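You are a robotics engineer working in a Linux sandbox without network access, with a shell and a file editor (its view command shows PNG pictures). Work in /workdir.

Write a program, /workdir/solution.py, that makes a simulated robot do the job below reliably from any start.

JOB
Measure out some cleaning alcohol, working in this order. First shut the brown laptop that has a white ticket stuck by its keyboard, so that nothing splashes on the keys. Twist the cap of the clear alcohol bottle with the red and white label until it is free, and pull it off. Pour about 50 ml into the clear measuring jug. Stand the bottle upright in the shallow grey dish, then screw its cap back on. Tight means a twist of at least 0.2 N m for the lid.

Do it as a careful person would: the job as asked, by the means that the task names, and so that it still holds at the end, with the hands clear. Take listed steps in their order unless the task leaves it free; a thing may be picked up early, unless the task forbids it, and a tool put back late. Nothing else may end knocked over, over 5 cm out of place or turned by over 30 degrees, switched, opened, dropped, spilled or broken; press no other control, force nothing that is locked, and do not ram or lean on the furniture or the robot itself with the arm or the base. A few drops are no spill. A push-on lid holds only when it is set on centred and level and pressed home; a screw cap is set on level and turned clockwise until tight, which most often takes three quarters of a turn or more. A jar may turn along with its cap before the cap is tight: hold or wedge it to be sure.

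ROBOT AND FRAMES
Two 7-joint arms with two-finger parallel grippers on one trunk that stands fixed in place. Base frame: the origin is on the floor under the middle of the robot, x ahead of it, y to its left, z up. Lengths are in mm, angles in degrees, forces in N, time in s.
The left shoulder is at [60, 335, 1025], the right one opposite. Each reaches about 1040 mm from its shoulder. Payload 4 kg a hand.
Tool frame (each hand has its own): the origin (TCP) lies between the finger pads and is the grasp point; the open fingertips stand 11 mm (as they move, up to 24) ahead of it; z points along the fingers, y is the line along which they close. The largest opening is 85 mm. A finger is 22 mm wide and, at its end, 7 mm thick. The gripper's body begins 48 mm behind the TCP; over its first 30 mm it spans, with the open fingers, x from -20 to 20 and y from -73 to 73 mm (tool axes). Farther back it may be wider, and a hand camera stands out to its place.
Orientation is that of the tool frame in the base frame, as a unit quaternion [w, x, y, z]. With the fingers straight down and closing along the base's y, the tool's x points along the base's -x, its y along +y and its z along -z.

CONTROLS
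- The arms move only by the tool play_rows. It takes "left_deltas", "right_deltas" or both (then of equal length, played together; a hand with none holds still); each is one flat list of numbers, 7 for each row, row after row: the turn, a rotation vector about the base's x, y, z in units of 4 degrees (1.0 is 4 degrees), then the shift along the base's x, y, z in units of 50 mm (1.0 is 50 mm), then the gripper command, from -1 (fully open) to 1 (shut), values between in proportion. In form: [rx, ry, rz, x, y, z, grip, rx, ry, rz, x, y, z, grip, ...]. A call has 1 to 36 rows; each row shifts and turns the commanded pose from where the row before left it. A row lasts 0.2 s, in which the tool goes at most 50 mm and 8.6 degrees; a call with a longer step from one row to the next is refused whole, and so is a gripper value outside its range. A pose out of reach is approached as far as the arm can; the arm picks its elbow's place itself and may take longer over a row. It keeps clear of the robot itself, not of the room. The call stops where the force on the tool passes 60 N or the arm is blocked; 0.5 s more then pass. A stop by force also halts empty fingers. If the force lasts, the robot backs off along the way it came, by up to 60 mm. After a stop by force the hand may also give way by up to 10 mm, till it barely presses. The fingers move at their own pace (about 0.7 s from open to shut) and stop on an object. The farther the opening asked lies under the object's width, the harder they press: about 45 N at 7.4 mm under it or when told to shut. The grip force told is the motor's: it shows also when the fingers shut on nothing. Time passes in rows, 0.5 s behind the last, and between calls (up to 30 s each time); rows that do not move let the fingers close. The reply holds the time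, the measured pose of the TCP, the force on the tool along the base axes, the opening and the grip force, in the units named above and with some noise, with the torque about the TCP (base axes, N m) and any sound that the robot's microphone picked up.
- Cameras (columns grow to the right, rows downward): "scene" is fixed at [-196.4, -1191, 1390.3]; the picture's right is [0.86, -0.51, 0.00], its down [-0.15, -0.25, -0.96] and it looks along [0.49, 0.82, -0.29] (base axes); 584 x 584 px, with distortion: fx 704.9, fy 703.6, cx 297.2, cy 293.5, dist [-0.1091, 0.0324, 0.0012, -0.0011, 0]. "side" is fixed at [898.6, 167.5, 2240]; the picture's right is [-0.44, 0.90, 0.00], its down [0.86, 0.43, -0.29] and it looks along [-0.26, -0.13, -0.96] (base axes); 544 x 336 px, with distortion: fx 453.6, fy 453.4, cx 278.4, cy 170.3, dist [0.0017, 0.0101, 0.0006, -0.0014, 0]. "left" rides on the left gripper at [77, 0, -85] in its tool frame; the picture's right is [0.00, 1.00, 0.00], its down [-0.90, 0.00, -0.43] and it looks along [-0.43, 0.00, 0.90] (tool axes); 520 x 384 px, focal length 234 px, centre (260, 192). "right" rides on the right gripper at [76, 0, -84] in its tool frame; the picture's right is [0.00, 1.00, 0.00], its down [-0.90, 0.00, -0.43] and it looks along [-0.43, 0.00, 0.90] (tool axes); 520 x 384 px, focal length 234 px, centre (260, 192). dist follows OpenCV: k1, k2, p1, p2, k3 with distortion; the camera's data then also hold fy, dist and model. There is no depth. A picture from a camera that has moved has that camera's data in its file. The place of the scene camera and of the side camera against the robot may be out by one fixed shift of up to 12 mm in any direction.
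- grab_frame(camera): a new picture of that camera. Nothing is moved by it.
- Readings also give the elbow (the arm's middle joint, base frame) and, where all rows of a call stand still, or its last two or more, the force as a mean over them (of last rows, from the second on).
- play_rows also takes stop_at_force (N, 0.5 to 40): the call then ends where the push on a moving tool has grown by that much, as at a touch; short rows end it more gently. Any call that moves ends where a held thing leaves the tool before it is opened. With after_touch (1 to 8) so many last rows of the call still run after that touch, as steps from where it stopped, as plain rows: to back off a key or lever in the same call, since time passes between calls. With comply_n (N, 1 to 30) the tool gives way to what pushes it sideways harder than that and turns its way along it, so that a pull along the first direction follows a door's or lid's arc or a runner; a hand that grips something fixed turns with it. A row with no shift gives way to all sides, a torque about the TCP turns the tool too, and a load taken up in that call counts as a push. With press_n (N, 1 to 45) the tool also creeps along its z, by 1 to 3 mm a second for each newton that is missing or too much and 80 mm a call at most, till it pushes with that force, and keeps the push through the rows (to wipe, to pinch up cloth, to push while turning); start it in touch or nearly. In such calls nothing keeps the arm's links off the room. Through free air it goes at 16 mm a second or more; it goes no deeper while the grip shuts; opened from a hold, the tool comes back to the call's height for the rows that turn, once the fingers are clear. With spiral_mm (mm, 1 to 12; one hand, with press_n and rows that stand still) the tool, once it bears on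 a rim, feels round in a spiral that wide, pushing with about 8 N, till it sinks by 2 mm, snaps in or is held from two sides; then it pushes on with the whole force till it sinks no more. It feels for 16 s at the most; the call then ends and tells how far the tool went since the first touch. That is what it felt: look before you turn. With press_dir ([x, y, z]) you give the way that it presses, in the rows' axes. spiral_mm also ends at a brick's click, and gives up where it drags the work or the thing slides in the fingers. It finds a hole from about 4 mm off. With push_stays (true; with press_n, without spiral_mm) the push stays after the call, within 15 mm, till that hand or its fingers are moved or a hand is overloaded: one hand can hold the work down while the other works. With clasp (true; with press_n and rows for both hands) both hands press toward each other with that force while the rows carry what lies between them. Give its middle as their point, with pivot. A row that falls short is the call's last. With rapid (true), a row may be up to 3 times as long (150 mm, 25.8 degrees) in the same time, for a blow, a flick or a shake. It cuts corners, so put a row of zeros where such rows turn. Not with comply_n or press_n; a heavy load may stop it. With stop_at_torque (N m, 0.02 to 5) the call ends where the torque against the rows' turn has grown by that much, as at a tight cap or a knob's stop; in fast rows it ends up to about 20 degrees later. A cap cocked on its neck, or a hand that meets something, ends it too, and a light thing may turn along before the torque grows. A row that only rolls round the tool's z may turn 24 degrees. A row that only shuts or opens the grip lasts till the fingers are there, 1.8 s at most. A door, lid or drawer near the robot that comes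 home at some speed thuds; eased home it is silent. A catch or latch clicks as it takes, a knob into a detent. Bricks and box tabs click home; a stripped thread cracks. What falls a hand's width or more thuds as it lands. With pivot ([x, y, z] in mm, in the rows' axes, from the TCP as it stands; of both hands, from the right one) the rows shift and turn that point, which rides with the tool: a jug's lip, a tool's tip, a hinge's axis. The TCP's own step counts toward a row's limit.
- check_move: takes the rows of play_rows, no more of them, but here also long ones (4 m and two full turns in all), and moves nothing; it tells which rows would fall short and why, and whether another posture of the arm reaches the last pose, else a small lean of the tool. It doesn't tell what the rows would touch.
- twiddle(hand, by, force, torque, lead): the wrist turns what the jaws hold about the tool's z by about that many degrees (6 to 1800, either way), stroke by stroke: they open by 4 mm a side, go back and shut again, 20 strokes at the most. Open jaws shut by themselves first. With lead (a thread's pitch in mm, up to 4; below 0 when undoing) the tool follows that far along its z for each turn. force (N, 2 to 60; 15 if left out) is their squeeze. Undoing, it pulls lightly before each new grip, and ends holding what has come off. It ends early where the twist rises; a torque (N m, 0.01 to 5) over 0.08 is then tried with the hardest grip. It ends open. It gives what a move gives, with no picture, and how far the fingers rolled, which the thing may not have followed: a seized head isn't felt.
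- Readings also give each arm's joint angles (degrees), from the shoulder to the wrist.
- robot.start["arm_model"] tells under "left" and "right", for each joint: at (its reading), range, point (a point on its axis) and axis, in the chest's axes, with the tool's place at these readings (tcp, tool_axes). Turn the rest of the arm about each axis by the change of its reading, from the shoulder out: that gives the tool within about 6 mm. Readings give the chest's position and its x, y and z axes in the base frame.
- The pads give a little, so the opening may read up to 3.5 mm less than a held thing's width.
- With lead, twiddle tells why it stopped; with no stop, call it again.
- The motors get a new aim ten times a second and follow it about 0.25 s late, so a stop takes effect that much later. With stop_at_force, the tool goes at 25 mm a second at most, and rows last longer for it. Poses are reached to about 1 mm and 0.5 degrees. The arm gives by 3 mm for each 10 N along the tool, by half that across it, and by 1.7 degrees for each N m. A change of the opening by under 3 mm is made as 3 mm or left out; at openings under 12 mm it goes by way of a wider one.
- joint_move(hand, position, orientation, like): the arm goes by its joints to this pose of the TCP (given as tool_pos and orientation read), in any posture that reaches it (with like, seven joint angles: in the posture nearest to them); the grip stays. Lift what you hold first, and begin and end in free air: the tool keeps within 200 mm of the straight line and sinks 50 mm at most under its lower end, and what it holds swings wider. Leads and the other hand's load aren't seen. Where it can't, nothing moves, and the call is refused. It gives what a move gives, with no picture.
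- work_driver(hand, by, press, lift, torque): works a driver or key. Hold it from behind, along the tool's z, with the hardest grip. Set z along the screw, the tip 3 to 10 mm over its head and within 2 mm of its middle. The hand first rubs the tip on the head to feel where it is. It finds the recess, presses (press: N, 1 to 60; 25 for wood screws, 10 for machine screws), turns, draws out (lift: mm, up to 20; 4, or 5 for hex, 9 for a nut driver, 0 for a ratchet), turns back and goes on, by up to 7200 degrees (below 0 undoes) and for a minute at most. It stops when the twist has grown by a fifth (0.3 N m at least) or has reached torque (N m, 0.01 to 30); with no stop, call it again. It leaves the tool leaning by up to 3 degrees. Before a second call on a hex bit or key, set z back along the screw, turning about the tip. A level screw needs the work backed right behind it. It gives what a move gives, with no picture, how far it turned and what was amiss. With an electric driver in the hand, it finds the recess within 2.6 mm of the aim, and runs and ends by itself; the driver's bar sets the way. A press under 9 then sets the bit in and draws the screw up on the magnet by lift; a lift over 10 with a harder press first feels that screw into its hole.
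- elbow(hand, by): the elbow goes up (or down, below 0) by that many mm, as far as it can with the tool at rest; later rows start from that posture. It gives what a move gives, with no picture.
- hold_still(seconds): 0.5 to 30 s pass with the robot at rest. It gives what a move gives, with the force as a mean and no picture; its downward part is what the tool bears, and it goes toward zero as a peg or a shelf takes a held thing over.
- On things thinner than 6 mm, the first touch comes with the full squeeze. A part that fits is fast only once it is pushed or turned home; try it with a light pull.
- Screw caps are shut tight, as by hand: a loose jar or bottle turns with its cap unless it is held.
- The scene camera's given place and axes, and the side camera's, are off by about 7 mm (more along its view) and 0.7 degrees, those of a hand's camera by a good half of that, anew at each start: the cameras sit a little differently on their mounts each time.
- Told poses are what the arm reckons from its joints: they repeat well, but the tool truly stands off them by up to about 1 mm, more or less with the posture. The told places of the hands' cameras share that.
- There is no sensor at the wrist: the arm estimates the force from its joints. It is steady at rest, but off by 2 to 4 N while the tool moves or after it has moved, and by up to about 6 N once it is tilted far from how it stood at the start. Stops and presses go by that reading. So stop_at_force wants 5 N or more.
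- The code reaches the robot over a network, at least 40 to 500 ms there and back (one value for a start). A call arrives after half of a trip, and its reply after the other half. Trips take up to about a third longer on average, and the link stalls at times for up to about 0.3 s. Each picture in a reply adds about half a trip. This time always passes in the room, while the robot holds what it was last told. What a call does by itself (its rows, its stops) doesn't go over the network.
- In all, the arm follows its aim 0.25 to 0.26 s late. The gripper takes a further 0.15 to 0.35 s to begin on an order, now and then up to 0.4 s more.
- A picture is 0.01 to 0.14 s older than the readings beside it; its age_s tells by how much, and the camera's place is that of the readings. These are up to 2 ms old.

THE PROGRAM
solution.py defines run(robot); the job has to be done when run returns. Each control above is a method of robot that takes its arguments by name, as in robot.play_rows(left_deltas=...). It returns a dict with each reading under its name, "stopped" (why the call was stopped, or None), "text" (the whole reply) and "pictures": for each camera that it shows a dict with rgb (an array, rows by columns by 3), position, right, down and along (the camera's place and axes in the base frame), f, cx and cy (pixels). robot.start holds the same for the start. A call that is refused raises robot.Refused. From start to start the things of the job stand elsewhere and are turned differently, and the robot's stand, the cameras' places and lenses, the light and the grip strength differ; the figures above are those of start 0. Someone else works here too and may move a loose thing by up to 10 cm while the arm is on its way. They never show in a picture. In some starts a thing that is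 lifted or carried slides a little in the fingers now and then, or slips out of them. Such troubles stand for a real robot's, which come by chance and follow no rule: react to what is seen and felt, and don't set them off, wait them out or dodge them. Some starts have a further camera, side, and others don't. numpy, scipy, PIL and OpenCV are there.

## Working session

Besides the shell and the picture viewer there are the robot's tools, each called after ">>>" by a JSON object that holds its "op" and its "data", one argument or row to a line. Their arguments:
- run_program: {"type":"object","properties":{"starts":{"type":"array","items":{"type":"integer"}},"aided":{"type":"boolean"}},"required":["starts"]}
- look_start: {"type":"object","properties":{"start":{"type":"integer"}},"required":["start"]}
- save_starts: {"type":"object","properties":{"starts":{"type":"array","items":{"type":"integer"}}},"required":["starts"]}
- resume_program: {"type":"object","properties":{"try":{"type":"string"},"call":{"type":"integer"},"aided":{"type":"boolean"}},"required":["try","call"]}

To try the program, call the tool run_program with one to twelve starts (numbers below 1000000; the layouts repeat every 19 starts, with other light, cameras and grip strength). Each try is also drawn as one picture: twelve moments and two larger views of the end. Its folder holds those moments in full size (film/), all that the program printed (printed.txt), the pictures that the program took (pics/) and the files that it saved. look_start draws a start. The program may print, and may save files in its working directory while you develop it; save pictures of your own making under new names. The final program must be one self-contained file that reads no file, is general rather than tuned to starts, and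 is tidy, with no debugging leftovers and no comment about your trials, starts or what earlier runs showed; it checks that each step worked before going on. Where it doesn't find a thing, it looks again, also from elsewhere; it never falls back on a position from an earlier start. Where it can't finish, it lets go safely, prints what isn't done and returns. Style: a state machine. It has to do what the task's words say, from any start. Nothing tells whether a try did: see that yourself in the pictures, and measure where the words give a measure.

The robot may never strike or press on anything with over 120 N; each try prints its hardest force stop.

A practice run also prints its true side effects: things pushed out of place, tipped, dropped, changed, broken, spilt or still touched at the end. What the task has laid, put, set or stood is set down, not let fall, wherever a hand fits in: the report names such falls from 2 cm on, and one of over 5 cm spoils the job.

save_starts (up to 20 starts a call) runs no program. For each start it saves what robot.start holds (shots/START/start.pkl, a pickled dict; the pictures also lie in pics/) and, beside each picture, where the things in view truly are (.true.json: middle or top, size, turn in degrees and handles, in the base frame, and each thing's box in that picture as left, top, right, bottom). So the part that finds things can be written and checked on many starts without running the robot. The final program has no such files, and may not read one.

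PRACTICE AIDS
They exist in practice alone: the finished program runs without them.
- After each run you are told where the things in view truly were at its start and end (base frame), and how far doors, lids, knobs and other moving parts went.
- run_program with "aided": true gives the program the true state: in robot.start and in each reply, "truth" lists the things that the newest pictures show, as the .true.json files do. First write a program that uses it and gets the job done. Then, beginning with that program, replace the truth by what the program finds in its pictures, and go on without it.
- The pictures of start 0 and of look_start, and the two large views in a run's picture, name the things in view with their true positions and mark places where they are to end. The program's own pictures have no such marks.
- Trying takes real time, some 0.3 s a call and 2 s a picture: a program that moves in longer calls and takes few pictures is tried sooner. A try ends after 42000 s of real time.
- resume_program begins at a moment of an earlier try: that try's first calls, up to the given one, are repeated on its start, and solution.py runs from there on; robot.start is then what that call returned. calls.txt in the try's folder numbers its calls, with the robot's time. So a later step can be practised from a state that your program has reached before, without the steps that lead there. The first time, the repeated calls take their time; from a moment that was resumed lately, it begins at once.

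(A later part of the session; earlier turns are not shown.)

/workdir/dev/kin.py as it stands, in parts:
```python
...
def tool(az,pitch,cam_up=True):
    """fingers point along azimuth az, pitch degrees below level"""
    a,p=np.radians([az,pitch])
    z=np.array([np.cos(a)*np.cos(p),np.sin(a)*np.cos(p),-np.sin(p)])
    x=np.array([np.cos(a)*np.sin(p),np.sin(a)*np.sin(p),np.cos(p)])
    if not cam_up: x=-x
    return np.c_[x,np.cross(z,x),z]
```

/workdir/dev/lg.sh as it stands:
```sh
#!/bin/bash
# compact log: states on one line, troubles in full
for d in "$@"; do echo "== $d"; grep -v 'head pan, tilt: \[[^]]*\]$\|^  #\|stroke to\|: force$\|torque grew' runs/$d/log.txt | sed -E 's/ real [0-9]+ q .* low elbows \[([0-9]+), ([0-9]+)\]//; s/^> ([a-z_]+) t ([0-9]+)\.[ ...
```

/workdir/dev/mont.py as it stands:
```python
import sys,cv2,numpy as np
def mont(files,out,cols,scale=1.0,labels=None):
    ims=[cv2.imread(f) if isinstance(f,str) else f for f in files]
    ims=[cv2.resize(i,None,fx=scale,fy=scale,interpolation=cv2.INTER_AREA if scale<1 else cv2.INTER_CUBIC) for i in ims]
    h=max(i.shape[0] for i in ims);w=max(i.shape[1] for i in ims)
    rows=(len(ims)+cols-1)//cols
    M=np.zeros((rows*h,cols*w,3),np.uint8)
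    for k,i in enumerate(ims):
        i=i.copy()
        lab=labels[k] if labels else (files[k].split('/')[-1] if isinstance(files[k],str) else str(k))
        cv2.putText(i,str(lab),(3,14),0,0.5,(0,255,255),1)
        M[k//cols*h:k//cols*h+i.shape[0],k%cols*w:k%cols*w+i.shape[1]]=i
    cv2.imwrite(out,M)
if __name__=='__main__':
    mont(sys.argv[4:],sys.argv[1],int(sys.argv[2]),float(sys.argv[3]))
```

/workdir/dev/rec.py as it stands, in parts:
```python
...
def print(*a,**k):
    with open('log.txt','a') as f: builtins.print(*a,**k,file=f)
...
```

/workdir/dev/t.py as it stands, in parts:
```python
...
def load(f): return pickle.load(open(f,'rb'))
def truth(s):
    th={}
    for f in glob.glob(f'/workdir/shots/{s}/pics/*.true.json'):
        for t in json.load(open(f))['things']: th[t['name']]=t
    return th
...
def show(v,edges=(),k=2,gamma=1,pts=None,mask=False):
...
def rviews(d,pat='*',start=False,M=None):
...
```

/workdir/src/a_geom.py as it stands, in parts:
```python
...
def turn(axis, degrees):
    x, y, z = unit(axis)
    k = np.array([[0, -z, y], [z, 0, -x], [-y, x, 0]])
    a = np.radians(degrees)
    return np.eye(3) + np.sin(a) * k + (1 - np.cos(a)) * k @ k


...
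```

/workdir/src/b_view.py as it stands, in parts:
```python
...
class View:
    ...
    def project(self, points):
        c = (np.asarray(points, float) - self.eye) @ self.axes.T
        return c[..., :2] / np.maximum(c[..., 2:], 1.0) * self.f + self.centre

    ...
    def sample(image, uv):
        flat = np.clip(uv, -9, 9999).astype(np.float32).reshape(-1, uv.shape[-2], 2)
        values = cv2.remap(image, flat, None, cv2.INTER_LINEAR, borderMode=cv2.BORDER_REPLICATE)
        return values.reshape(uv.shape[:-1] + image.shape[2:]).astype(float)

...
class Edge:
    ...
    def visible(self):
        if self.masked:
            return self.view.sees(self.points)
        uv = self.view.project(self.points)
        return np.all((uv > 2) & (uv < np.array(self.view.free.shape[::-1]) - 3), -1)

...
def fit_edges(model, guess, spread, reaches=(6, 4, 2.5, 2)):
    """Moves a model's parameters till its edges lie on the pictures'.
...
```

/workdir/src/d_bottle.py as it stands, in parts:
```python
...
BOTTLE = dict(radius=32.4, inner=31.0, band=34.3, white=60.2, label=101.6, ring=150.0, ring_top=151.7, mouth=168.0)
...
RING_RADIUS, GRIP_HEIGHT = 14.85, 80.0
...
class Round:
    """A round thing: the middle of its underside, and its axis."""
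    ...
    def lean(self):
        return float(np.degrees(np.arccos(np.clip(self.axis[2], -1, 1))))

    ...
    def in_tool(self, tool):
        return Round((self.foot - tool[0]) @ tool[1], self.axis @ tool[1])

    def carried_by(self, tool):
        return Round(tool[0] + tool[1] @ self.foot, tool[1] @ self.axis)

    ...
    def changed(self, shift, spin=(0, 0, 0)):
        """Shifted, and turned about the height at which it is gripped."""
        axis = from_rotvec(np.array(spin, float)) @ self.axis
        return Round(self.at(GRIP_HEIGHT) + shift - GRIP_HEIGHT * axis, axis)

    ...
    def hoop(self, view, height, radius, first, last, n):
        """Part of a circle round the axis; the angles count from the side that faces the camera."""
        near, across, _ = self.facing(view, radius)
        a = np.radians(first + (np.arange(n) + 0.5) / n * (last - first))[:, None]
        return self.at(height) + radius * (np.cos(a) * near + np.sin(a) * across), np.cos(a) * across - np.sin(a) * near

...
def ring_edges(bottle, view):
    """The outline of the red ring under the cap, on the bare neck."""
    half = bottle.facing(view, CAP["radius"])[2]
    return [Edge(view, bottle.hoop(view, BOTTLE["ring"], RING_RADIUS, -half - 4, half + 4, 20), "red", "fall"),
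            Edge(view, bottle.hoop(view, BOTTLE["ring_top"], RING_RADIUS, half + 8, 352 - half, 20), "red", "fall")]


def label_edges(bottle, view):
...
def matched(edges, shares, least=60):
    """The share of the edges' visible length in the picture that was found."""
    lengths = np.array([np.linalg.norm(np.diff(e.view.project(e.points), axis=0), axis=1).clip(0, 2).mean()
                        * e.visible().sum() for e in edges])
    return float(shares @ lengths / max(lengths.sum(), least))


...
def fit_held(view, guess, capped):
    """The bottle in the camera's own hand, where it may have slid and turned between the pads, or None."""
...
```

```bash
cd /workdir; cat src/a_geom.py src/b_view.py
```

```text
import collections
import contextlib

import cv2
import numpy as np
from scipy.optimize import least_squares
from scipy.spatial.transform import Rotation

UP = np.array([0.0, 0.0, 1.0])
HANDS = ("left", "right")


# ---------------------------------------------------------------- geometry

def unit(v):
    v = np.asarray(v, float)
    return v / np.linalg.norm(v, axis=-1, keepdims=True)


def apart(a, b):
    """The level distance between two places."""
    return float(np.linalg.norm((a - b)[:2]))


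def turn(axis, degrees):
    x, y, z = unit(axis)
    k = np.array([[0, -z, y], [z, 0, -x], [-y, x, 0]])
    a = np.radians(degrees)
    return np.eye(3) + np.sin(a) * k + (1 - np.cos(a)) * k @ k


def rotvec(matrix):
    return Rotation.from_matrix(matrix).as_rotvec(degrees=True)


def from_rotvec(vector):
    return Rotation.from_rotvec(vector, degrees=True).as_matrix()


def heading(azimuth):
    a = np.radians(azimuth)
    return np.stack([np.cos(a), np.sin(a), 0 * a], -1)


def azimuth_of(v):
    return float(np.degrees(np.arctan2(v[1], v[0])))


def tool_axes(azimuth, pitch):
    """Tool frame with the fingers along azimuth, pitch below level, and the camera on top."""
    c, s = np.cos(np.radians(pitch)), np.sin(np.radians(pitch))
    z = heading(azimuth) * c - UP * s
    x = heading(azimuth) * s + UP * c
    return np.column_stack([x, np.cross(z, x), z])


def pose_in(reply, hand):
    w, x, y, z = reply[hand + "_orientation"]
    return np.array(reply[hand + "_tool_pos"], float), Rotation.from_quat([x, y, z, w]).as_matrix()


def box(xs, ys, zs):
    return np.array([[x, y, z] for x in xs for y in ys for z in zs], float)


def line(a, b, n):
    """Points inside the segment a-b, each with its direction."""
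    a, b = np.asarray(a, float), np.asarray(b, float)
    return a + np.outer((np.arange(n) + 0.5) / n, b - a), np.tile(unit(b - a), (n, 1))


def fingertip(opening):
    """How far the fingertips stand ahead of the TCP."""
    return float(np.interp(opening, [0, 30, 45, 60, 75, 85], [24, 22.8, 21, 18.3, 14.5, 11]))


# ---------------------------------------------------------------- pictures

def told_mount(picture, tool):
    """Place and axes of a hand's camera in its tool frame, as the robot tells them."""
    u, _, vt = np.linalg.svd(np.array([picture["right"], picture["down"], picture["along"]]))
    return (np.array(picture["position"]) - tool[0]) @ tool[1], u @ vt @ tool[1]


def turned_mount(mount, spin):
    """The mount turned about the open pads, which keeps them where they are in the picture."""
    pads, q = np.array([10.0, 0, -10]), from_rotvec(spin)
    return pads + q @ (mount[0] - pads), mount[1] @ q.T


class View:
    """A hand camera's picture, placed by the tool's pose and the camera's mount."""

    def __init__(self, picture, tool, opening, mount):
        self.tool, self.opening = tool, opening
        self.mount_at(mount)
        self.f, self.centre = picture["f"], np.array([picture["cx"], picture["cy"]]) - 0.5
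        self.rgb = cv2.GaussianBlur(picture["rgb"].astype(np.float32), (0, 0), 0.7)
        r, g, b = self.rgb.transpose(2, 0, 1)
        light, red, full = (r + g + b) / 3, r - (g + b) / 2, r + (g + b) / 2 + 24
        self.redness = red / full
        self.layers = {"light": light / (cv2.GaussianBlur(light, (0, 0), 6) + 12),
                       "red": red / cv2.GaussianBlur(full, (0, 0), 6)}
        self.free = np.ones(self.rgb.shape[:2], np.float32)
        self.hide(box((-20, 24), (-42, 42), (-52, -70)) @ tool[1].T + tool[0])
        for side in (1, -1):
            self.hide_finger(tool, opening, side)
        self.free = cv2.erode(self.free, np.ones((7, 7), np.uint8), borderValue=0)

    def mount_at(self, mount):
        self.eye, self.axes = self.tool[0] + self.tool[1] @ mount[0], mount[1] @ self.tool[1].T
        return self

    def hide_finger(self, tool, opening, side):
        gap, tip = opening / 2, fingertip(opening)
        pad = box((-12, 12), (gap - 1, gap + 9), (tip + 1, tip - 38))
        back = box((-12, 12), (gap + 8, gap + 15), (tip - 14, tip - 38))
        link = np.vstack([box((-20, 20), (gap - 2, gap + 30), (tip - 38,)), box((-20, 20), (8, 75), (-60,))])
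        for part in (pad, back, link):
            self.hide(part * [1, side, 1] @ tool[1].T + tool[0])

    def project(self, points):
        c = (np.asarray(points, float) - self.eye) @ self.axes.T
        return c[..., :2] / np.maximum(c[..., 2:], 1.0) * self.f + self.centre

    def ray(self, uv):
        uv = (np.asarray(uv, float) - self.centre) / self.f
        return unit(np.concatenate([uv, np.ones_like(uv[..., :1])], -1) @ self.axes)

    def on_level(self, uv, z):
        d = self.ray(uv)
        return self.eye + d * ((z - self.eye[2]) / d[..., 2:])

    @staticmethod
    def sample(image, uv):
        flat = np.clip(uv, -9, 9999).astype(np.float32).reshape(-1, uv.shape[-2], 2)
        values = cv2.remap(image, flat, None, cv2.INTER_LINEAR, borderMode=cv2.BORDER_REPLICATE)
        return values.reshape(uv.shape[:-1] + image.shape[2:]).astype(float)

    def sees(self, points):
        return self.sample(self.free, self.project(points)) > 0.5

    def hide(self, points):
        """Leaves out the part of the picture that a body with these corners covers."""
        if np.all((points - self.eye) @ self.axes[2] > 10):
            cv2.fillConvexPoly(self.free, cv2.convexHull(np.round(self.project(points)).astype(np.int32)), 0)

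    def normals(self, points, tangents):
        """Image places of a curve's points, and unit vectors to the curve's right hand."""
        uv = self.project(points)
        t = self.project(points + 0.1 * tangents) - uv
        t /= np.linalg.norm(t, axis=-1, keepdims=True) + 1e-9
        return uv, np.stack([-t[..., 1], t[..., 0]], -1)

    def response(self, layer, kind, uv, normal):
        """How much of an edge is at uv: a rise or fall along the normal, either, or a thin line."""
        image = self.layers[layer]
        if kind == "line":
            a, b = (self.sample(image, uv + k * normal) for k in (2.2, -2.2))
            return self.sample(image, uv) - np.maximum(a, b)
        step = self.sample(image, uv + normal) - self.sample(image, uv - normal)
        return {"rise": step, "fall": -step, "step": np.abs(step)}[kind]


class Edge:
    """A curve of a thing's model and what it looks like in one view."""

    def __init__(self, view, curve, layer, kind, least=0.04, masked=True):
        self.view, (self.points, self.tangents) = view, curve
        self.layer, self.kind, self.least, self.masked = layer, kind, least, masked

    def visible(self):
        if self.masked:
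            return self.view.sees(self.points)
        uv = self.view.project(self.points)
        return np.all((uv > 2) & (uv < np.array(self.view.free.shape[::-1]) - 3), -1)

    def strength(self):
        uv, normal = self.view.normals(self.points, self.tangents)
        r = self.view.response(self.layer, self.kind, uv, normal)
        return np.clip(r / (3 * self.least), -0.3, 1) * self.visible()

    def match(self, reach):
        """The strongest such edge within reach pixels of each point: its place, normal, and if found."""
        uv, normal = self.view.normals(self.points, self.tangents)
        offsets = np.arange(-reach - 0.5, reach + 0.6, 0.5)
        r = self.view.response(self.layer, self.kind, uv[:, None] + offsets[:, None] * normal[:, None],
                               normal[:, None])
        peak = (r[:, 1:-1] >= r[:, :-2]) & (r[:, 1:-1] > r[:, 2:])
        merit = np.where(peak, r[:, 1:-1] * (1 - 0.4 * (offsets[1:-1] / reach) ** 2), 0)
        rows, k = np.arange(len(uv)), merit.argmax(1) + 1
        before, top, after = r[rows, k - 1], r[rows, k], r[rows, k + 1]
        shift = offsets[k] + 0.25 * np.clip((after - before) / (2 * top - before - after + 1e-9), -1, 1)
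        return uv + shift[:, None] * normal, normal, (merit.max(1) > self.least) & self.visible()


def edge_score(edges):
    return sum(e.strength().sum() for e in edges) / sum(len(e.points) for e in edges)


def fit_edges(model, guess, spread, reaches=(6, 4, 2.5, 2)):
    """Moves a model's parameters till its edges lie on the pictures'.

    Returns them, and for each edge the share of its visible points that found their match.
    """
    guess, spread = np.array(guess, float), np.array(spread, float)
    params = guess.copy()
    for reach in reaches:
        matches = [e.match(reach) for e in model(params)]

        def misses(p):
            return [((e.view.project(e.points) - uv) * n).sum(1)[ok]
                    for e, (uv, n, ok) in zip(model(p), matches)]

        def cost(p):
            miss = np.concatenate(misses(p)) / max(0.6, reach / 4)
            return np.append(np.sign(miss) * np.sqrt(np.log1p(miss ** 2)), (p - guess) / spread)

        params = least_squares(cost, params, x_scale=spread, max_nfev=12).x
    shares = [np.sum(np.abs(m) < 0.6 * reach) / max(e.visible().sum(), 3) for e, m in zip(model(params), misses(params))]
    return params, np.array(shares)


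PAD_STRIP = dict(x=10.5, inner=44.0, outer=49.45, front=7.8, back=-26.5)


def mount_error(views):
    """The shift of a hand's camera (tool axes), from the light strips on the open fingers' pads."""
    s = PAD_STRIP

    def model(shift):
        edges = []
        for view in views:
            for side in (1, -1):
                ends = [(s["inner"], s["front"]), (s["inner"], s["back"]), (s["outer"], s["back"]),
                        (s["outer"], s["front"] - 18), (s["outer"], s["front"])]
                p = [view.tool[1] @ (np.array([s["x"], side * y, z]) - shift) + view.tool[0] for y, z in ends]
                inward = "fall" if side > 0 else "rise"
                edges += [Edge(view, line(p[0], p[1], 14), "light", inward, 0.1, False),
                          Edge(view, line(p[1], p[2], 6), "light", inward, 0.06, False),
                          Edge(view, line(p[2], p[3], 8), "light", inward, 0.1, False),
                          Edge(view, line(p[4], p[0], 5), "light", "step", 0.06, False)]
        return edges

    edges = model(np.zeros(3))
    steps = np.arange(-12, 12.1, 0.8)
    shifts = box(steps, steps, steps)
    score = np.zeros(len(shifts))
    for e in edges:
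        points = e.points[None] - (shifts @ e.view.tool[1].T)[:, None]
        score += Edge(e.view, (points, e.tangents), e.layer, e.kind, e.least, False).strength().sum(1)
    shift, shares = fit_edges(model, shifts[score.argmax()], (2, 2, 2), (2.5, 2))
    return shift if shares.mean() > 0.5 else None
```

```bash
cd /workdir; sed -n 38,75p runs/025_start197/log.txt | cut -c1-330; grep -n "" runs/025_start197/calls.txt | sed -n 95,125p | cut -c1-250
```

```text
> put_cap_down t 221.0 real 697 q [2, 82, -16, 45, -67, 74, 124] [-16, 50, -55, 68, 11, 48, 47] low elbows [1082, 1270]
   [play_rows] stopped in row 9 (right hand): force
  #19 find_cap  R[ 621.9 -341.3  760.5] lean 0.0 err [-0.1 -0.3  0.5] tilt 0 intool [-56.1   0.5  77.1]
> go_to_jug t 240.6 real 775 q [2, 82, -16, 45, -67, 74, 124] [-41, 21, -41, 110, 2, 16, 19] low elbows [1083, 1313]
  #20 find_shape jug P[ 547.2 -146. ] 257 err [ 1.5 -1. ]
  #21 fit_held  R[697.8 -58.  949.6] lean 0.1 err [ 0.  -1.  -0.4] intool [-78.8   0.9  17.7]
  #22 fit_held  R[621.5 -69.8 915.8] lean 0.3 err [ 1.1 -0.8 -1.2] intool [-78.6   0.8  18.1]
> pour t 261.9 real 848 q [30, 40, 2, 118, -161, 57, 172] [-19, -9, 4, 126, -46, 54, 91] low elbows [1083, 1434]
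  #23 fit_held  R[664.6 -24.  944.3] lean 49.9 err [ 0.8  0.9 -0.6] intool [-78.5   0.7  17. ]
  #24 still_there jug True 
> measure t 280.0 real 1277 q [74, 77, 87, 119, -159, 87, 91] [-19, -9, 4, 126, -46, 54, 91] low elbows [831, 1440]
  #25 fit_held  R[615.9 -77.2 915.4] lean 7.0 err [ 1.1 -0.9 -1.2] intool [-78.6   0.8  17.9]
  #25 liquid_level  75.3 
POUR full 75.6 from 75.6 tilt 88.39742754769044 to 75.28944262775727 held [-78.6   0.8  17.9] [0.979, -0.007, -0.202]
> pour t 282.3 real 1288 q [74, 77, 87, 119, -159, 87, 91] [-19, -9, 4, 126, -46, 54, 91] low elbows [1111, 1440]
  #26 fit_held  R[664.7 -24.6 944.4] lean 50.1 err [ 1.5  0.5 -0.7] intool [-78.5   0.8  17.1]
  #27 still_there jug True 
> measure t 301.0 real 2071 q [74, 77, 87, 118, -158, 88, 89] [-19, -9, 4, 126, -46, 54, 91] low elbows [815, 1440]
  #28 fit_held  R[613.2 -79.9 916.5] lean 9.9 err [ 1.4 -0.8 -0.7] intool [-78.6   0.8  17.9]
  #28 liquid_level  72.3 
POUR full 75.6 from 75.3 tilt 93.73442199412048 to 72.28317560227131 held [-78.6   0.8  17.9] [0.979, -0.007, -0.202]
> pour t 303.3 real 2120 q [74, 77, 87, 118, -158, 88, 89] [-19, -9, 4, 126, -46, 54, 91] low elbows [1112, 1440]
  #29 fit_held  R[663.6 -23.9 944.5] lean 49.8 err [ 0.9  1.  -0.3] intool [-78.5   0.7  16.8]
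  #30 still_there jug True 
> measure t 316.3 real 2412 q [72, 73, 82, 118, -158, 88, 88] [-19, -9, 4, 126, -46, 54, 91] low elbows [815, 1440]
  #31 fit_held  R[607.7 -86.1 918.2] lean 16.3 err [ 1.1 -0.2 -1.2] intool [-78.6   0.8  17.8]
  #31 liquid_level  72.4 
POUR full 75.6 from 72.3 tilt 97.7839396274215 to 72.38446644280377 held [-78.6   0.8  17.8] [0.98, -0.007, -0.201]
> pour t 318.6 real 2453 q [72, 73, 82, 118, -158, 88, 88] [-19, -9, 4, 126, -46, 54, 91] low elbows [1139, 1440]
  #32 fit_held  R[665.3 -25.1 943.8] lean 49.7 err [ 1.3  0.4 -0.8] intool [-78.5   0.8  16.8]
  #33 still_there jug True 
> measure t 332.5 real 2933 q [72, 74, 84, 118, -157, 89, 84] [-19, -9, 4, 126, -46, 54, 91] low elbows [817, 1440]
  #34 fit_held  R[604.4 -87.5 919.4] lean 18.3 err [ 1.3 -1.  -0.9] intool [-78.7   0.8  17.8]
  #34 liquid_level  71.5 
POUR full 75.6 from 72.4 tilt 102.20680988141314 to 71.4517199925741 held [-78.7   0.8  17.8] [0.98, -0.007, -0.2]
> pour t 334.9 real 2983 q [72, 74, 84, 118, -157, 89, 84] [-19, -9, 4, 126, -46, 54, 91] low elbows [1132, 1440]
  #35 fit_held  R[664.4 -25.4 943.7] lean 49.6 err [ 0.4  1.2 -0.8] intool [-78.5   0.7  16.7]
  #36 still_there jug True 
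95:95 240.6 s play_rows
96:96 242.7 s play_rows
97:97 246.8 s joint_move
98:98 247.1 s check_move
99:99 248.5 s play_rows
100:100 249.8 s hold_still
101:101 250.1 s grab_frame
102:102 253.6 s play_rows
103:103 254.9 s hold_still
104:104 255.2 s grab_frame
105:105 260.6 s play_rows
106:106 261.9 s hold_still
107:107 262.2 s grab_frame
108:108 265.5 s play_rows
109:109 266.8 s hold_still
110:110 267.1 s grab_frame
111:111 267.7 s grab_frame
112:112 276.0 s play_rows
113:113 280.0 s play_rows
114:114 282.3 s hold_still
115:115 282.6 s grab_frame
116:116 286.2 s play_rows
117:117 287.5 s hold_still
118:118 287.8 s grab_frame
119:119 288.4 s grab_frame
120:120 296.6 s play_rows
121:121 301.0 s play_rows
122:122 303.3 s hold_still
123:123 303.6 s grab_frame
124:124 307.1 s play_rows
125:125 308.4 s hold_still
```

```bash
cd /workdir; cat > /tmp/a.py <<'E'
exec(open('/workdir/dev/t.py').read())
d='/workdir/runs/025_start204'
V=rviews(d,'2[5679]*')+rviews(d,'3[01]*')
ims=[]
for v in V:
    if 'left' not in v.name: continue
    t=v.truth['alcohol bottle']; print(v.name,t, v.opening)
    ims.append(show(v,k=1.3))
mont(ims,3) if False else None
import inspect; print(inspect.getsource(mont))
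cv2.imwrite('/workdir/view/a.png',np.vstack([np.hstack(ims[:3]),np.hstack(ims[3:6])]))
E
python3 /tmp/a.py
```

```text
025_measure_left {'name': 'alcohol bottle', 'centre': [515.0, -415.0, 1000.0], 'size': [64.0, 64.0, 168.0], 'yaw': -52.0, 'tilt': 1, 'foot_top_z': [916.0, 1085.0]} 59.1
026_go_to_dish_left {'name': 'alcohol bottle', 'centre': [604.0, -97.0, 916.0], 'size': [64.0, 64.0, 168.0], 'yaw': -56.0, 'tilt': 3, 'foot_top_z': [830.0, 1002.0]} 59.1
027_go_to_dish_left {'name': 'alcohol bottle', 'centre': [605.0, -95.0, 916.0], 'size': [64.0, 64.0, 168.0], 'yaw': -55.0, 'tilt': 2, 'foot_top_z': [831.0, 1002.0]} 59.1
029_stand_bottle_left {'name': 'alcohol bottle', 'centre': [651.0, -225.0, 916.0], 'size': [64.0, 64.0, 168.0], 'yaw': -54.0, 'tilt': 21, 'foot_top_z': [824.0, 1008.0]} 59.1
030_go_to_dish_left {'name': 'alcohol bottle', 'centre': [606.0, -102.0, 931.0], 'size': [64.0, 64.0, 168.0], 'yaw': -54.0, 'tilt': 21, 'foot_top_z': [839.0, 1023.0]} 59.1
031_go_to_dish_left {'name': 'alcohol bottle', 'centre': [606.0, -103.0, 928.0], 'size': [64.0, 64.0, 168.0], 'yaw': -54.0, 'tilt': 20, 'foot_top_z': [836.0, 1020.0]} 58.8
def mont(files,out,cols,scale=1.0,labels=None):
    ims=[cv2.imread(f) if isinstance(f,str) else f for f in files]
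    ims=[cv2.resize(i,None,fx=scale,fy=scale,interpolation=cv2.INTER_AREA if scale<1 else cv2.INTER_CUBIC) for i in ims]
    h=max(i.shape[0] for i in ims);w=max(i.shape[1] for i in ims)
    rows=(len(ims)+cols-1)//cols
    M=np.zeros((rows*h,cols*w,3),np.uint8)
    for k,i in enumerate(ims):
        i=i.copy()
        lab=labels[k] if labels else (files[k].split('/')[-1] if isinstance(files[k],str) else str(k))
        cv2.putText(i,str(lab),(3,14),0,0.5,(0,255,255),1)
        M[k//cols*h:k//cols*h+i.shape[0],k%cols*w:k%cols*w+i.shape[1]]=i
    cv2.imwrite(out,M)
```

View /workdir/view/a.png

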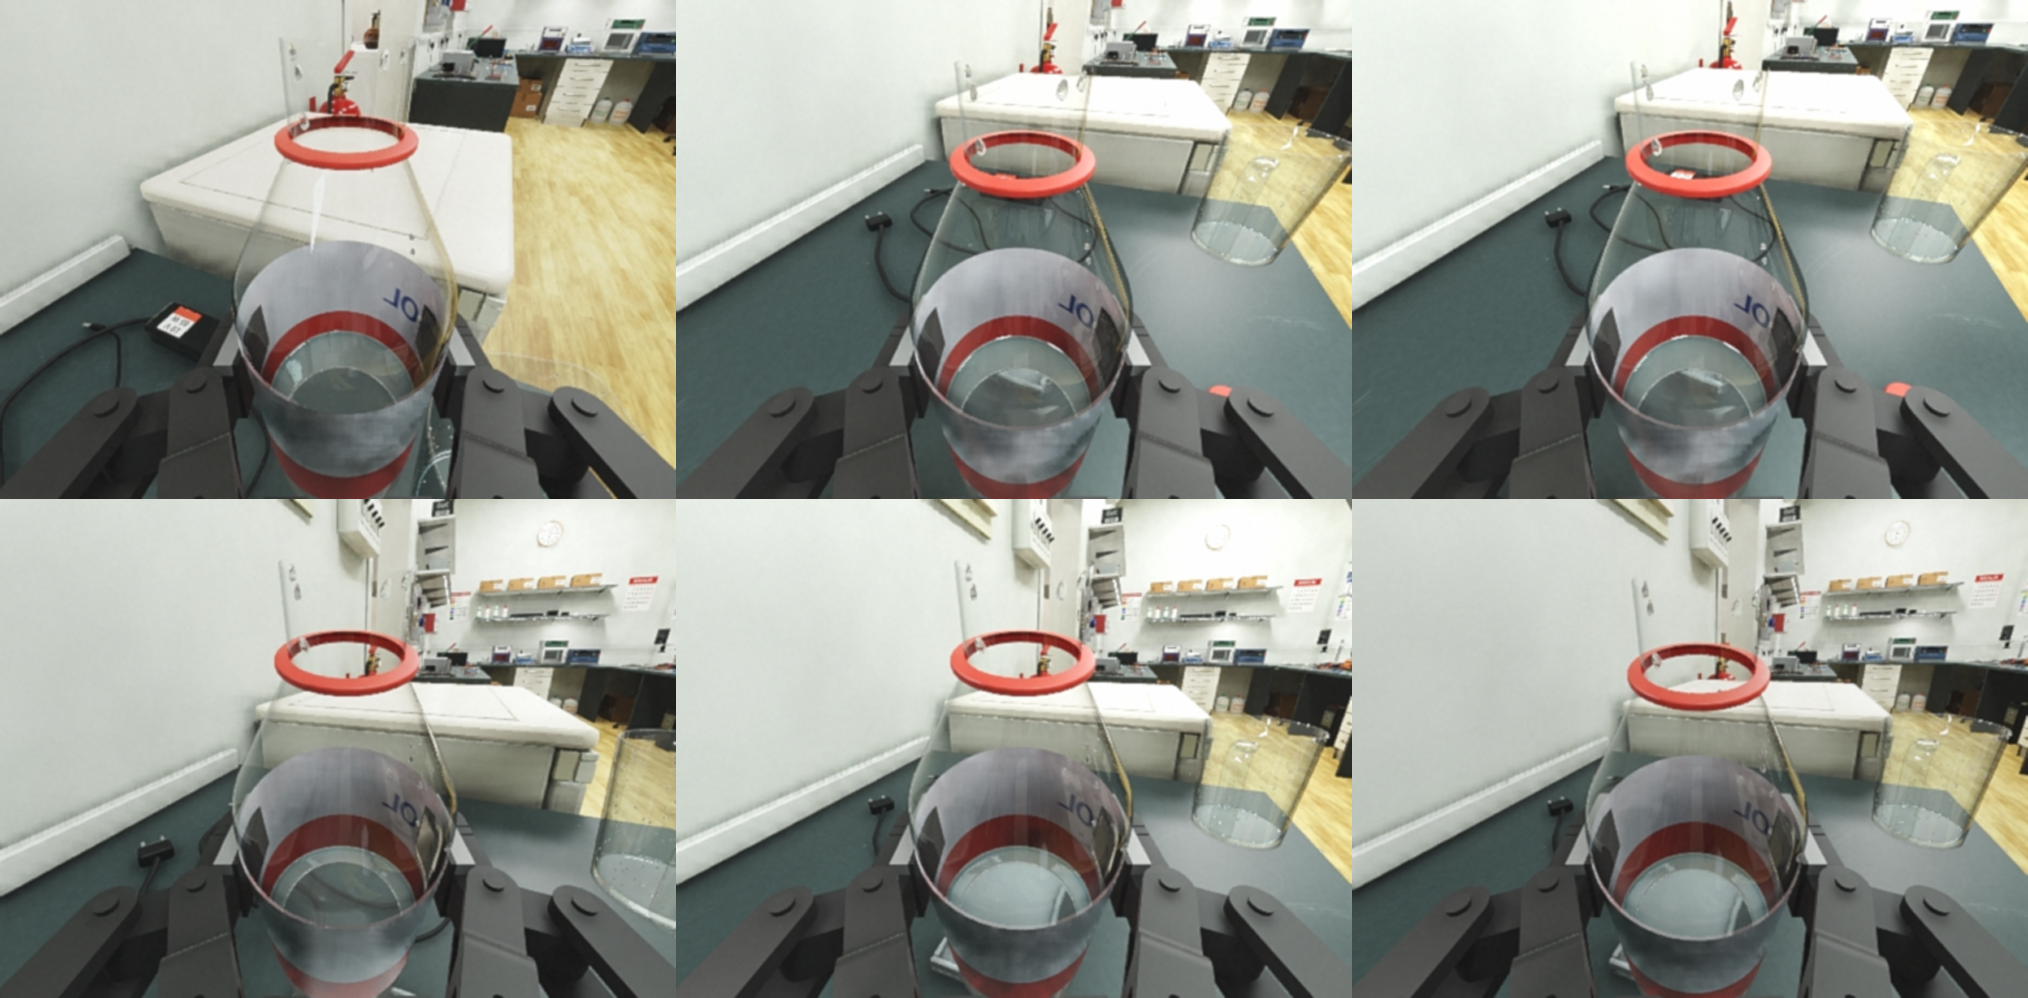

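```bash
cd /workdir; N=30 W=230 dev/lg.sh 025_start196 025_start198 025_start200 025_start202 025_start203 025_start207; grep -h "^> pour\|^> measure\|^> take_b" runs/02[45]*/log.txt | grep -v xxxx | awk '{print $2,$8,$9,$10,$11,$12,$13,$14}' | awk '$1=="pour"' | sort | uniq | head -40
```

```text
== 025_start196
>survey 0 >shut_lid 39 >go_to_bottle 97 >take_bottle 117 >uncap 135 >put_cap_down 211 >go_to_jug 230 >pour 253 >measure 272 
POUR full 62.6 from 62.6 tilt 91.29509373040986 to 45.361798136249384 held [-79.2   0.6  17.9] [0.978, -0.004, -0.21]
>go_to_dish 275 >stand_bottle 292 >fetch_cap 311 >set_cap 328 >tighten 367 >let_go 440 
Done: about 52 ml were poured.
>end 477 real 2525 

== 025_start198
>survey 0 >shut_lid 40 >go_to_bottle 103 >take_bottle 126 >uncap 145 >put_cap_down 223 >go_to_jug 243 >pour 259 >measure 278 
POUR full 68.4 from 68.4 tilt 90.01069302125177 to 51.058433389382465 held [-78.8  -0.7  16.7] [0.984, 0.003, -0.181]
>go_to_dish 280 >stand_bottle 301 >fetch_cap 322 >set_cap 345 >tighten 386 >let_go 463 
Done: about 52 ml were poured.
>end 502 real 2648 

== 025_start200
>survey 0 >shut_lid 40 >go_to_bottle 102 >take_bottle 121 >uncap 141 >put_cap_down 220 >go_to_jug 240 >bring_jug_nearer 250 >go_to_jug 278 >pour 304 >measure 324 
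POUR full 55.7 from 55.7 tilt 92.82709599453429 to 40.58166510666675 held [-77.8  -0.4  17.9] [0.978, 0.001, -0.21]
>go_to_dish 326 >stand_bottle 344 >fetch_cap 366 >set_cap 384 >tighten 425 >let_go 505 
Done: about 46 ml were poured.
>end 541 real 2741 

== 025_start202
>survey 0 >shut_lid 32 >go_to_bottle 90 >take_bottle 109 >uncap 125 >put_cap_down 195 >go_to_jug 213 >pour 231 >measure 249 
POUR full 58.7 from 58.7 tilt 92.15685510626649 to 40.0834968240226 held [-78.6   0.4  17.1] [0.979, -0.004, -0.203]
>go_to_dish 251 >stand_bottle 266 >fetch_cap 284 >set_cap 306 >tighten 339 >let_go 411 
Done: about 56 ml were poured.
>end 446 real 2435 

== 025_start203
>survey 0 >shut_lid 37 >go_to_bottle 93 >take_bottle 112 >uncap 126 >put_cap_down 190 
   [play_rows] heard: thud | stopped in row 23 (right hand): the held thing left the tool; the commanded pose is now the measured one
put_cap_down: the right hand did not get to its place: stopped in row 23 (right hand): the held thing left the tool; the commanded pose is now the measured one
>recover 198 >search_cap 211 >fetch_cap 229 >put_cap_down 250 
REFUSED joint_move it found no way there; nothing moved
>fetch_cap 281 >put_cap_down 306 >go_to_bottle 324 >take_bottle 339 >go_to_jug 352 >pour 364 >measure 380 
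POUR full 55.2 from 55.2 tilt 92.92207155385105 to 38.10198913947739 held [-79.   -0.1  18.4] [0.98, 0.001, -0.198]
>go_to_dish 382 >stand_bottle 395 >fetch_cap 411 >set_cap 428 >tighten 461 >let_go 535 
Done: about 52 ml were poured.
>end 567 real 2666 

== 025_start207
>survey 0 >shut_lid 41 >go_to_bottle 105 >take_bottle 126 >uncap 146 >put_cap_down 228 >go_to_jug 249 >bring_jug_nearer 261 >go_to_jug 283 >pour 305 >measure 327 
POUR full 59.2 from 59.2 tilt 92.03667603262649 to 41.61725394565162 held [-78.3   0.1  18.2] [0.978, 0.0, -0.207]
>go_to_dish 329 >stand_bottle 349 >fetch_cap 371 >set_cap 391 >tighten 435 >let_go 517 
Done: about 53 ml were poured.
>end 557 real 2819 

pour [23, 45, -12, 108, 16, -50, 0]
pour [24, 47, -17, 102, 14, -44, 5]
pour [27, 49, -17, 95, 14, -40, 4]
pour [30, 40, 2, 118, -161, 57, 172]
pour [30, 43, -10, 109, 17, -49, -2]
pour [35, 53, 2, 82, 21, -35, -17]
pour [35, 61, -3, 62, 23, -22, -17]
pour [40, 54, -18, 82, 13, -32, 6]
pour [40, 55, -15, 79, 15, -30, 0]
pour [44, 61, -5, 62, 22, -23, -14]
pour [47, 58, 0, 69, 22, -27, -18]
pour [48, 56, 4, 75, 21, -32, -19]
pour [50, 55, -9, 79, 17, -32, -5]
pour [55, 66, 30, 54, -26, -12, -3]
pour [59, 65, 63, 115, -156, 96, 55]
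pour [59, 67, 30, 53, -28, -12, -2]
pour [61, 64, 20, 56, -33, -17, 10]
pour [61, 64, 20, 57, -32, -17, 11]
pour [61, 66, 66, 115, -156, 95, 60]
pour [62, 65, 66, 116, -155, 94, 66]
pour [64, 68, 71, 116, -156, 94, 66]
pour [66, 68, 73, 116, -156, 93, 70]
pour [66, 69, 75, 116, -157, 93, 72]
pour [68, 70, 77, 117, -157, 92, 75]
pour [69, 71, 79, 117, -157, 91, 76]
pour [70, 72, 80, 117, -157, 91, 79]
pour [71, 74, 82, 117, -157, 90, 82]
pour [72, 73, 82, 118, -158, 88, 88]
pour [72, 74, 84, 118, -157, 89, 84]
pour [74, 77, 87, 118, -158, 88, 89]
pour [74, 77, 87, 119, -159, 87, 91]
```

```bash
cd /workdir; for d in runs/02[0-5]*; do echo -n "$(basename $d) "; grep -h "^> go_to_bottle\|^> take_bottle\|^> uncap\|^> pour\|^> measure\|^> tighten" $d/log.txt | sed -E 's/^> ([a-z])[a-z_]* .* q (\[[^]]*\]).*/\1\2/' | awk '!s[substr($0,1,1)]++' | sed -E 's/\[[-0-9]+, [-0-9]+, ([-0-9]+), [-0-9]+, /[\1|/' | tr '\n' ' '; echo; done | cut -c1-170; python3 - <<'E'
import pickle
st=pickle.load(open('/workdir/runs/025_start197/start.pkl','rb')); print(st['arm_model']['left']['range'])
E
```

```text
020_start146 g[0|2, 68, -9] t[-2|71, -68, -22] u[-6|54, -66, -7] p[-1|20, -33, -14] m[-1|19, -33, -13] 
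020_start148 g[-7|8, 57, -21] t[-78|-4, -28, 73] u[-73|13, -27, 77] 
020_start153 g[-6|8, 72, -17] t[-1|72, -60, -37] u[-4|60, -54, -27] p[2|22, -29, -19] m[2|22, -29, -20] 
020_start160 g[43|-25, 64, 26] t[1|93, -78, -15] u[-11|66, -72, 12] p[-13|16, -48, 1] m[-13|15, -48, 2] 
021_start150 
022_start158 g[22|-14, 64, 11] t[-1|80, -74, -18] u[-8|60, -70, 0] p[-6|24, -21, -16] m[-5|25, -21, -17] 
022_start159 g[11|-6, 64, 0] t[4|97, -85, -54] u[0|89, -72, -44] p[-1|19, -55, -7] m[-2|19, -56, -6] 
022_start161 g[-7|9, 62, -21] t[-74|26, -9, 45] u[-73|40, -9, 49] 
022_start165 g[-1|4, 68, -10] t[-2|71, -68, -22] u[-6|53, -66, -7] p[0|20, -33, -14] m[0|20, -33, -14] 
022_start166 g[-12|11, 56, -28] t[-1|77, -75, -8] u[-10|52, -76, 13] p[-12|17, -31, -2] m[-12|17, -32, -2] 
022_start167 g[-7|10, 57, -24] t[-4|48, -60, -16] u[-5|37, -59, -8] p[-4|26, -22, -18] m[-2|24, -22, -18] 
022_start168 g[32|-13, 58, 13] t[1|114, -87, -18] u[-10|90, -69, 11] p[-19|14, -44, 6] m[-18|12, -36, 6] 
022_start172 g[-5|8, 70, -16] t[-2|72, -60, -36] u[-4|60, -54, -27] p[2|23, -27, -21] m[-1|29, -18, -24] 
023_start176 g[11|-6, 64, 1] t[-1|84, -69, -37] u[-4|69, -62, -24] p[4|27, -26, -26] m[6|28, -24, -28] 
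023_start180 g[-8|10, 60, -23] t[-2|63, -56, -31] u[-4|52, -53, -23] 
023_start182 g[41|-24, 62, 25] t[0|96, -79, -24] u[-8|76, -70, -2] p[-11|16, -49, -1] m[-11|16, -49, -1] 
023_start186 g[-10|10, 59, -24] t[-3|49, -59, -18] u[-4|37, -59, -9] p[1|25, -23, -22] m[0|26, -22, -22] 
024_start187 g[33|-13, 57, 13] t[0|115, -86, -18] u[-10|89, -69, 11] p[-17|14, -44, 5] m[-17|13, -44, 5] 
024_start189 g[1|3, 61, -13] t[-1|71, -73, -13] u[-8|51, -74, 7] p[20|-32, -17, 11] m[20|-33, -16, 11] 
024_start190 g[16|-4, 56, 0] t[1|112, -84, -14] u[-11|84, -69, 16] p[-18|13, -32, 6] m[-18|14, -29, 6] 
024_start192 g[1|4, 56, -14] t[-2|101, -79, -11] u[-12|71, -72, 19] p[-15|15, -30, 0] m[-14|16, -31, 0] 
024_start193 g[40|-23, 63, 24] t[2|111, -85, -17] u[-11|85, -69, 13] p[-17|14, -40, 4] m[-17|14, -40, 4] 
024_start194 g[3|2, 60, -10] t[-2|72, -70, -20] u[-7|54, -68, -4] p[-5|22, -23, -14] m[-6|23, -22, -14] 
024_start199 g[-6|9, 59, -21] t[-2|63, -57, -31] u[-5|52, -52, -23] p[4|21, -32, -19] m[5|22, -32, -20] 
024_start201 g[43|-25, 64, 26] t[0|96, -80, -24] u[-8|75, -70, -2] p[-10|17, -49, -2] m[-10|17, -49, -2] 
025_start196 g[-10|34, 38, -51] t[-1|80, -73, -19] u[-8|59, -70, 1] p[-3|23, -22, -17] m[-2|24, -22, -18] 
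025_start197 g[-10|34, 38, -52] t[-13|-65, 89, 112] u[-16|-67, 75, 123] p[2|-161, 57, 172] m[87|-159, 87, 91] 
025_start198 g[-10|35, 38, -52] t[-1|93, -78, -14] u[-10|66, -73, 12] p[-12|16, -50, 0] m[-12|15, -50, 1] 
025_start200 g[-10|34, 38, -51] t[-2|87, -75, -24] u[-8|67, -68, -5] p[30|-26, -12, -3] m[30|-27, -11, -3] 
025_start202 g[-10|34, 39, -51] t[-3|54, -60, -20] u[-5|40, -60, -9] p[0|22, -27, -18] m[-1|24, -27, -18] 
025_start203 g[-10|34, 38, -52] t[-2|71, -68, -22] u[-6|54, -66, -7] p[2|21, -35, -17] m[2|20, -35, -16] 
025_start204 g[-10|34, 38, -51] t[-2|77, -75, -9] u[-10|53, -76, 12] p[-9|17, -32, -5] m[-10|17, -31, -5] 
025_start207 g[-10|34, 39, -51] t[-2|78, -71, -21] u[-7|58, -68, -4] p[30|-28, -12, -2] m[31|-27, -12, -4] 
[[-175.0, 175.0], [-126.0, 126.0], [-175.0, 175.0], [2.0, 145.0], [-175.0, 175.0], [-117.0, 117.0], [-175.0, 175.0]]
```

```bash
cd /workdir; cat > /tmp/a.py <<'E'
exec(open('/workdir/dev/t.py').read())
d='/workdir/runs/025_start204'
V=[v for v in rviews(d,'2[5679]*')+rviews(d,'3[01]*') if 'left' in v.name]
g=Round([-79.7,0.4,17.9],[0.981,-0.002,-0.194])
ims=[]
for v in V[:4]:
    guess=g.carried_by(v.tool); across=v.tool[1][:,1]
    def edges(b):
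        ring,label=ring_edges(b,v),label_edges(b,v); return ring+[label[1],*label[3:]]
    p,sh=fit_edges(lambda p: edges(guess.changed(p[:3],p[3]*across)),np.zeros(4),(2,2,2,1.5),(7,5,3,2.5))
    b=guess.changed(p[:3],p[3]*across); print(v.name,p,sh,matched(edges(b),sh),[e.visible().sum() for e in edges(b)])
    o=fit_held(v,guess,False); print('  ',o and (o.in_tool(v.tool).foot,o.lean()))
    ims.append(show(v,edges(b),k=2.5)[100:950,350:950])
mont(ims,'/workdir/view/a.png',4,0.8)
E
python3 /tmp/a.py
```

```text
025_measure_left [ 0.05  0.   -0.01 -0.02] [1.   0.75 0.86 0.12 0.89] 0.7972972972972973 [np.int64(20), np.int64(20), np.int64(7), np.int64(8), np.int64(19)]
   (array([-79.71,   0.35,  17.89]), 0.39324534229176644)
026_go_to_dish_left [ 0.05 -0.08 -3.55 -0.43] [0.   1.   0.5  0.88 0.94] 0.647887323943662 [np.int64(20), np.int64(20), np.int64(6), np.int64(8), np.int64(17)]
   None
027_go_to_dish_left [ 0.3  -0.7  -3.84 -1.16] [0.   1.   0.17 0.62 0.94] 0.5915492957746479 [np.int64(20), np.int64(20), np.int64(6), np.int64(8), np.int64(17)]
   (array([-95.06,   0.14, -15.16]), 18.670958348569087)
029_stand_bottle_left [ 0.54 -1.18 -3.5  -1.32] [0.   1.   0.5  0.5  0.76] 0.5633802816901409 [np.int64(20), np.int64(20), np.int64(6), np.int64(8), np.int64(17)]
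   (array([-82.57,   0.43,  19.6 ]), 20.058615880958968)
```

View /workdir/view/a.png

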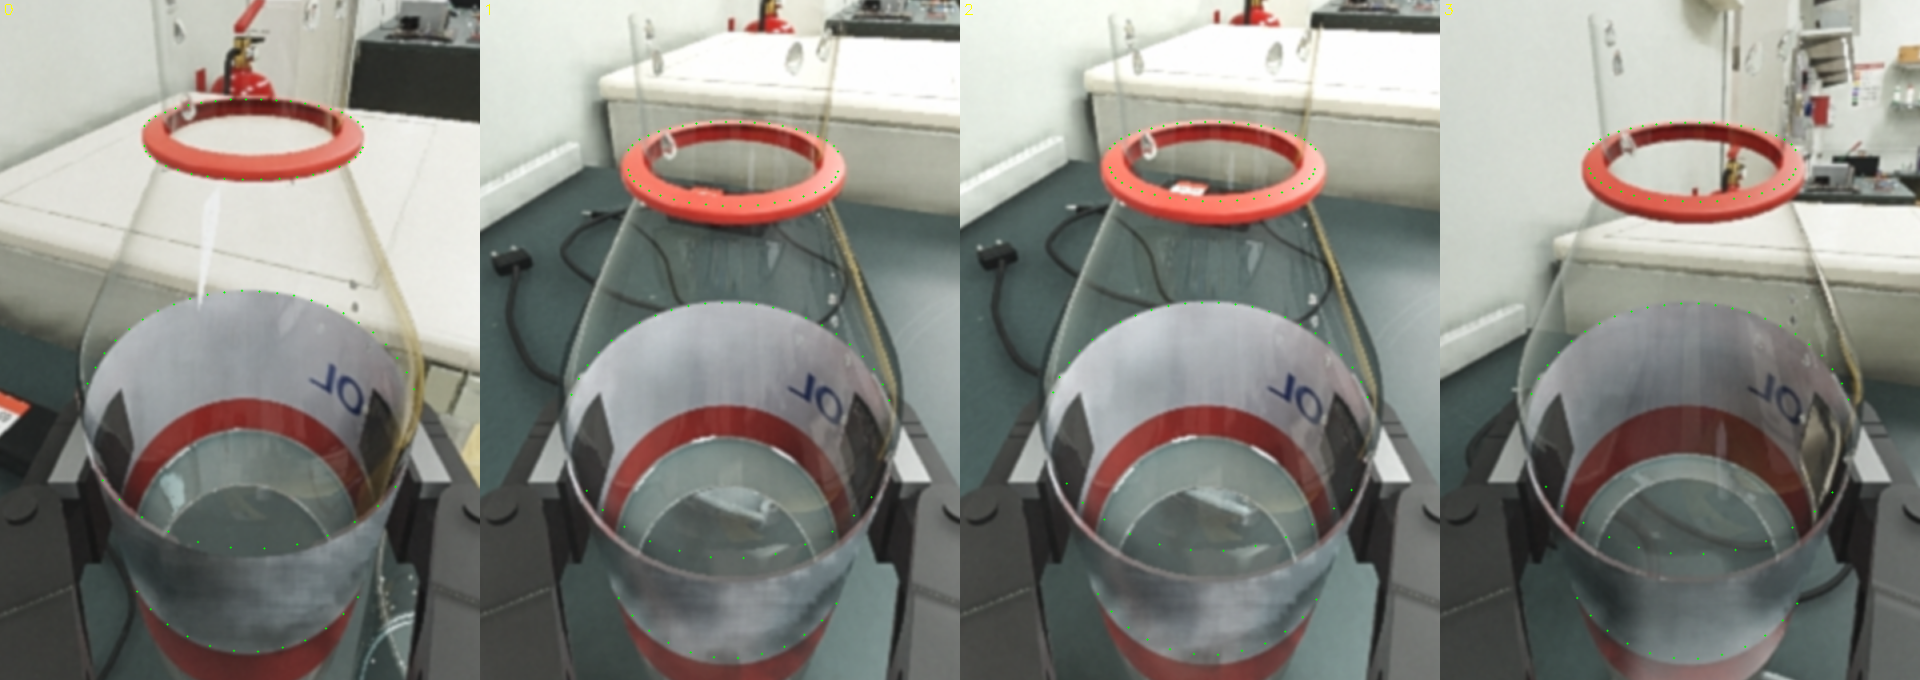

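```bash
cd /workdir; cat > /tmp/a.py <<'E'
exec(open('/workdir/dev/t.py').read())
d='/workdir/runs/025_start204'
V=[v for v in rviews(d,'2[5679]*')+rviews(d,'3[01]*') if 'left' in v.name]
g=Round([-79.7,0.4,17.9],[0.981,-0.002,-0.194])
view=v=V[1]; guess=g.carried_by(v.tool)
tcp, across = view.tool[0], view.tool[1][:, 1]
def edges(bottle):
    ring, label = ring_edges(bottle, view), label_edges(bottle, view)
    return ring + [label[1], *label[3:]]
def fitted(start):
    p, shares = fit_edges(lambda p: edges(start.changed(p[:3], p[3] * across)), np.zeros(4), (2, 2, 2, 1.5),(7, 5, 3, 2.5))
    bottle = start.changed(p[:3], p[3] * across)
    return bottle, matched(edges(bottle), shares), shares
def ring_colour(bottle):
    ring = bottle.hoop(view, BOTTLE["ring"] + 1, RING_RADIUS - 0.5, 0, 360, 36)[0]
    return np.mean(view.sample(view.redness, view.project(ring)).clip(0, 0.3))
ims=[]
for out in (-6,-2,2,6):
    C=[(ring_colour(Round(tcp + out * np.cross(across, ax) - grip * ax, ax)),lean,grip,ax) for lean in np.arange(-18,18.1,1.5) for ax in [turn(across,lean)@guess.axis] for grip in np.arange(70,135,1.5)]
    C.sort(key=lambda c:-c[0]); print(out,[(round(c[0],3),c[1],c[2]) for c in C[:6]])
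    _,lean,grip,ax=C[0]; s=Round(tcp + out * np.cross(across, ax) - grip * ax, ax); b,m,sh=fitted(s); print('   ',b.in_tool(v.tool).foot,b.lean(),m,sh)
    ims.append(show(v,edges(b),k=2.5)[100:950,350:950])
mont(ims,'/workdir/view/a.png',4,0.8)
E
python3 /tmp/a.py
```

```text
-6 [(np.float64(0.297), np.float64(-18.0), np.float64(97.0)), (np.float64(0.294), np.float64(-16.5), np.float64(97.0)), (np.float64(0.285), np.float64(-15.0), np.float64(97.0)), (np.float64(0.279), np.float64(3.0), np.float64(88.0)), (np.float64(0.274), np.float64(-1.5), np.float64(88.0)), (np.float64(0.271), np.float64(0.0), np.float64(88.0))]
    [-98.03   1.44  -2.06] 17.215802280399906 0.4802253813848057 [1.  0.4 0.  0.5 0. ]
-2 [(np.float64(0.293), np.float64(-18.0), np.float64(97.0)), (np.float64(0.278), np.float64(-16.5), np.float64(97.0)), (np.float64(0.274), np.float64(1.5), np.float64(86.5)), (np.float64(0.266), np.float64(-1.5), np.float64(86.5)), (np.float64(0.264), np.float64(-18.0), np.float64(95.5)), (np.float64(0.264), np.float64(3.0), np.float64(85.0))]
    [-96.1    0.21  -6.14] 15.950153964115355 0.43050127206924 [0.7  0.3  0.   0.75 0.07]
2 [(np.float64(0.284), np.float64(-18.0), np.float64(95.5)), (np.float64(0.28), np.float64(-16.5), np.float64(95.5)), (np.float64(0.268), np.float64(0.0), np.float64(85.0)), (np.float64(0.261), np.float64(-18.0), np.float64(97.0)), (np.float64(0.256), np.float64(-15.0), np.float64(95.5)), (np.float64(0.255), np.float64(-1.5), np.float64(85.0))]
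    [-94.92  -0.26 -13.76] 17.27589040067843 0.4630471796524717 [0.7  0.35 0.   0.75 0.14]
6 [(np.float64(0.283), np.float64(-18.0), np.float64(95.5)), (np.float64(0.259), np.float64(-3.0), np.float64(85.0)), (np.float64(0.257), np.float64(-16.5), np.float64(95.5)), (np.float64(0.254), np.float64(-4.5), np.float64(85.0)), (np.float64(0.241), np.float64(-16.5), np.float64(94.0)), (np.float64(0.24), np.float64(-1.5), np.float64(85.0))]
    [-94.52   2.24 -13.71] 16.910722717933258 0.4004302251019594 [0.55 0.3  0.   0.75 0.14]
```

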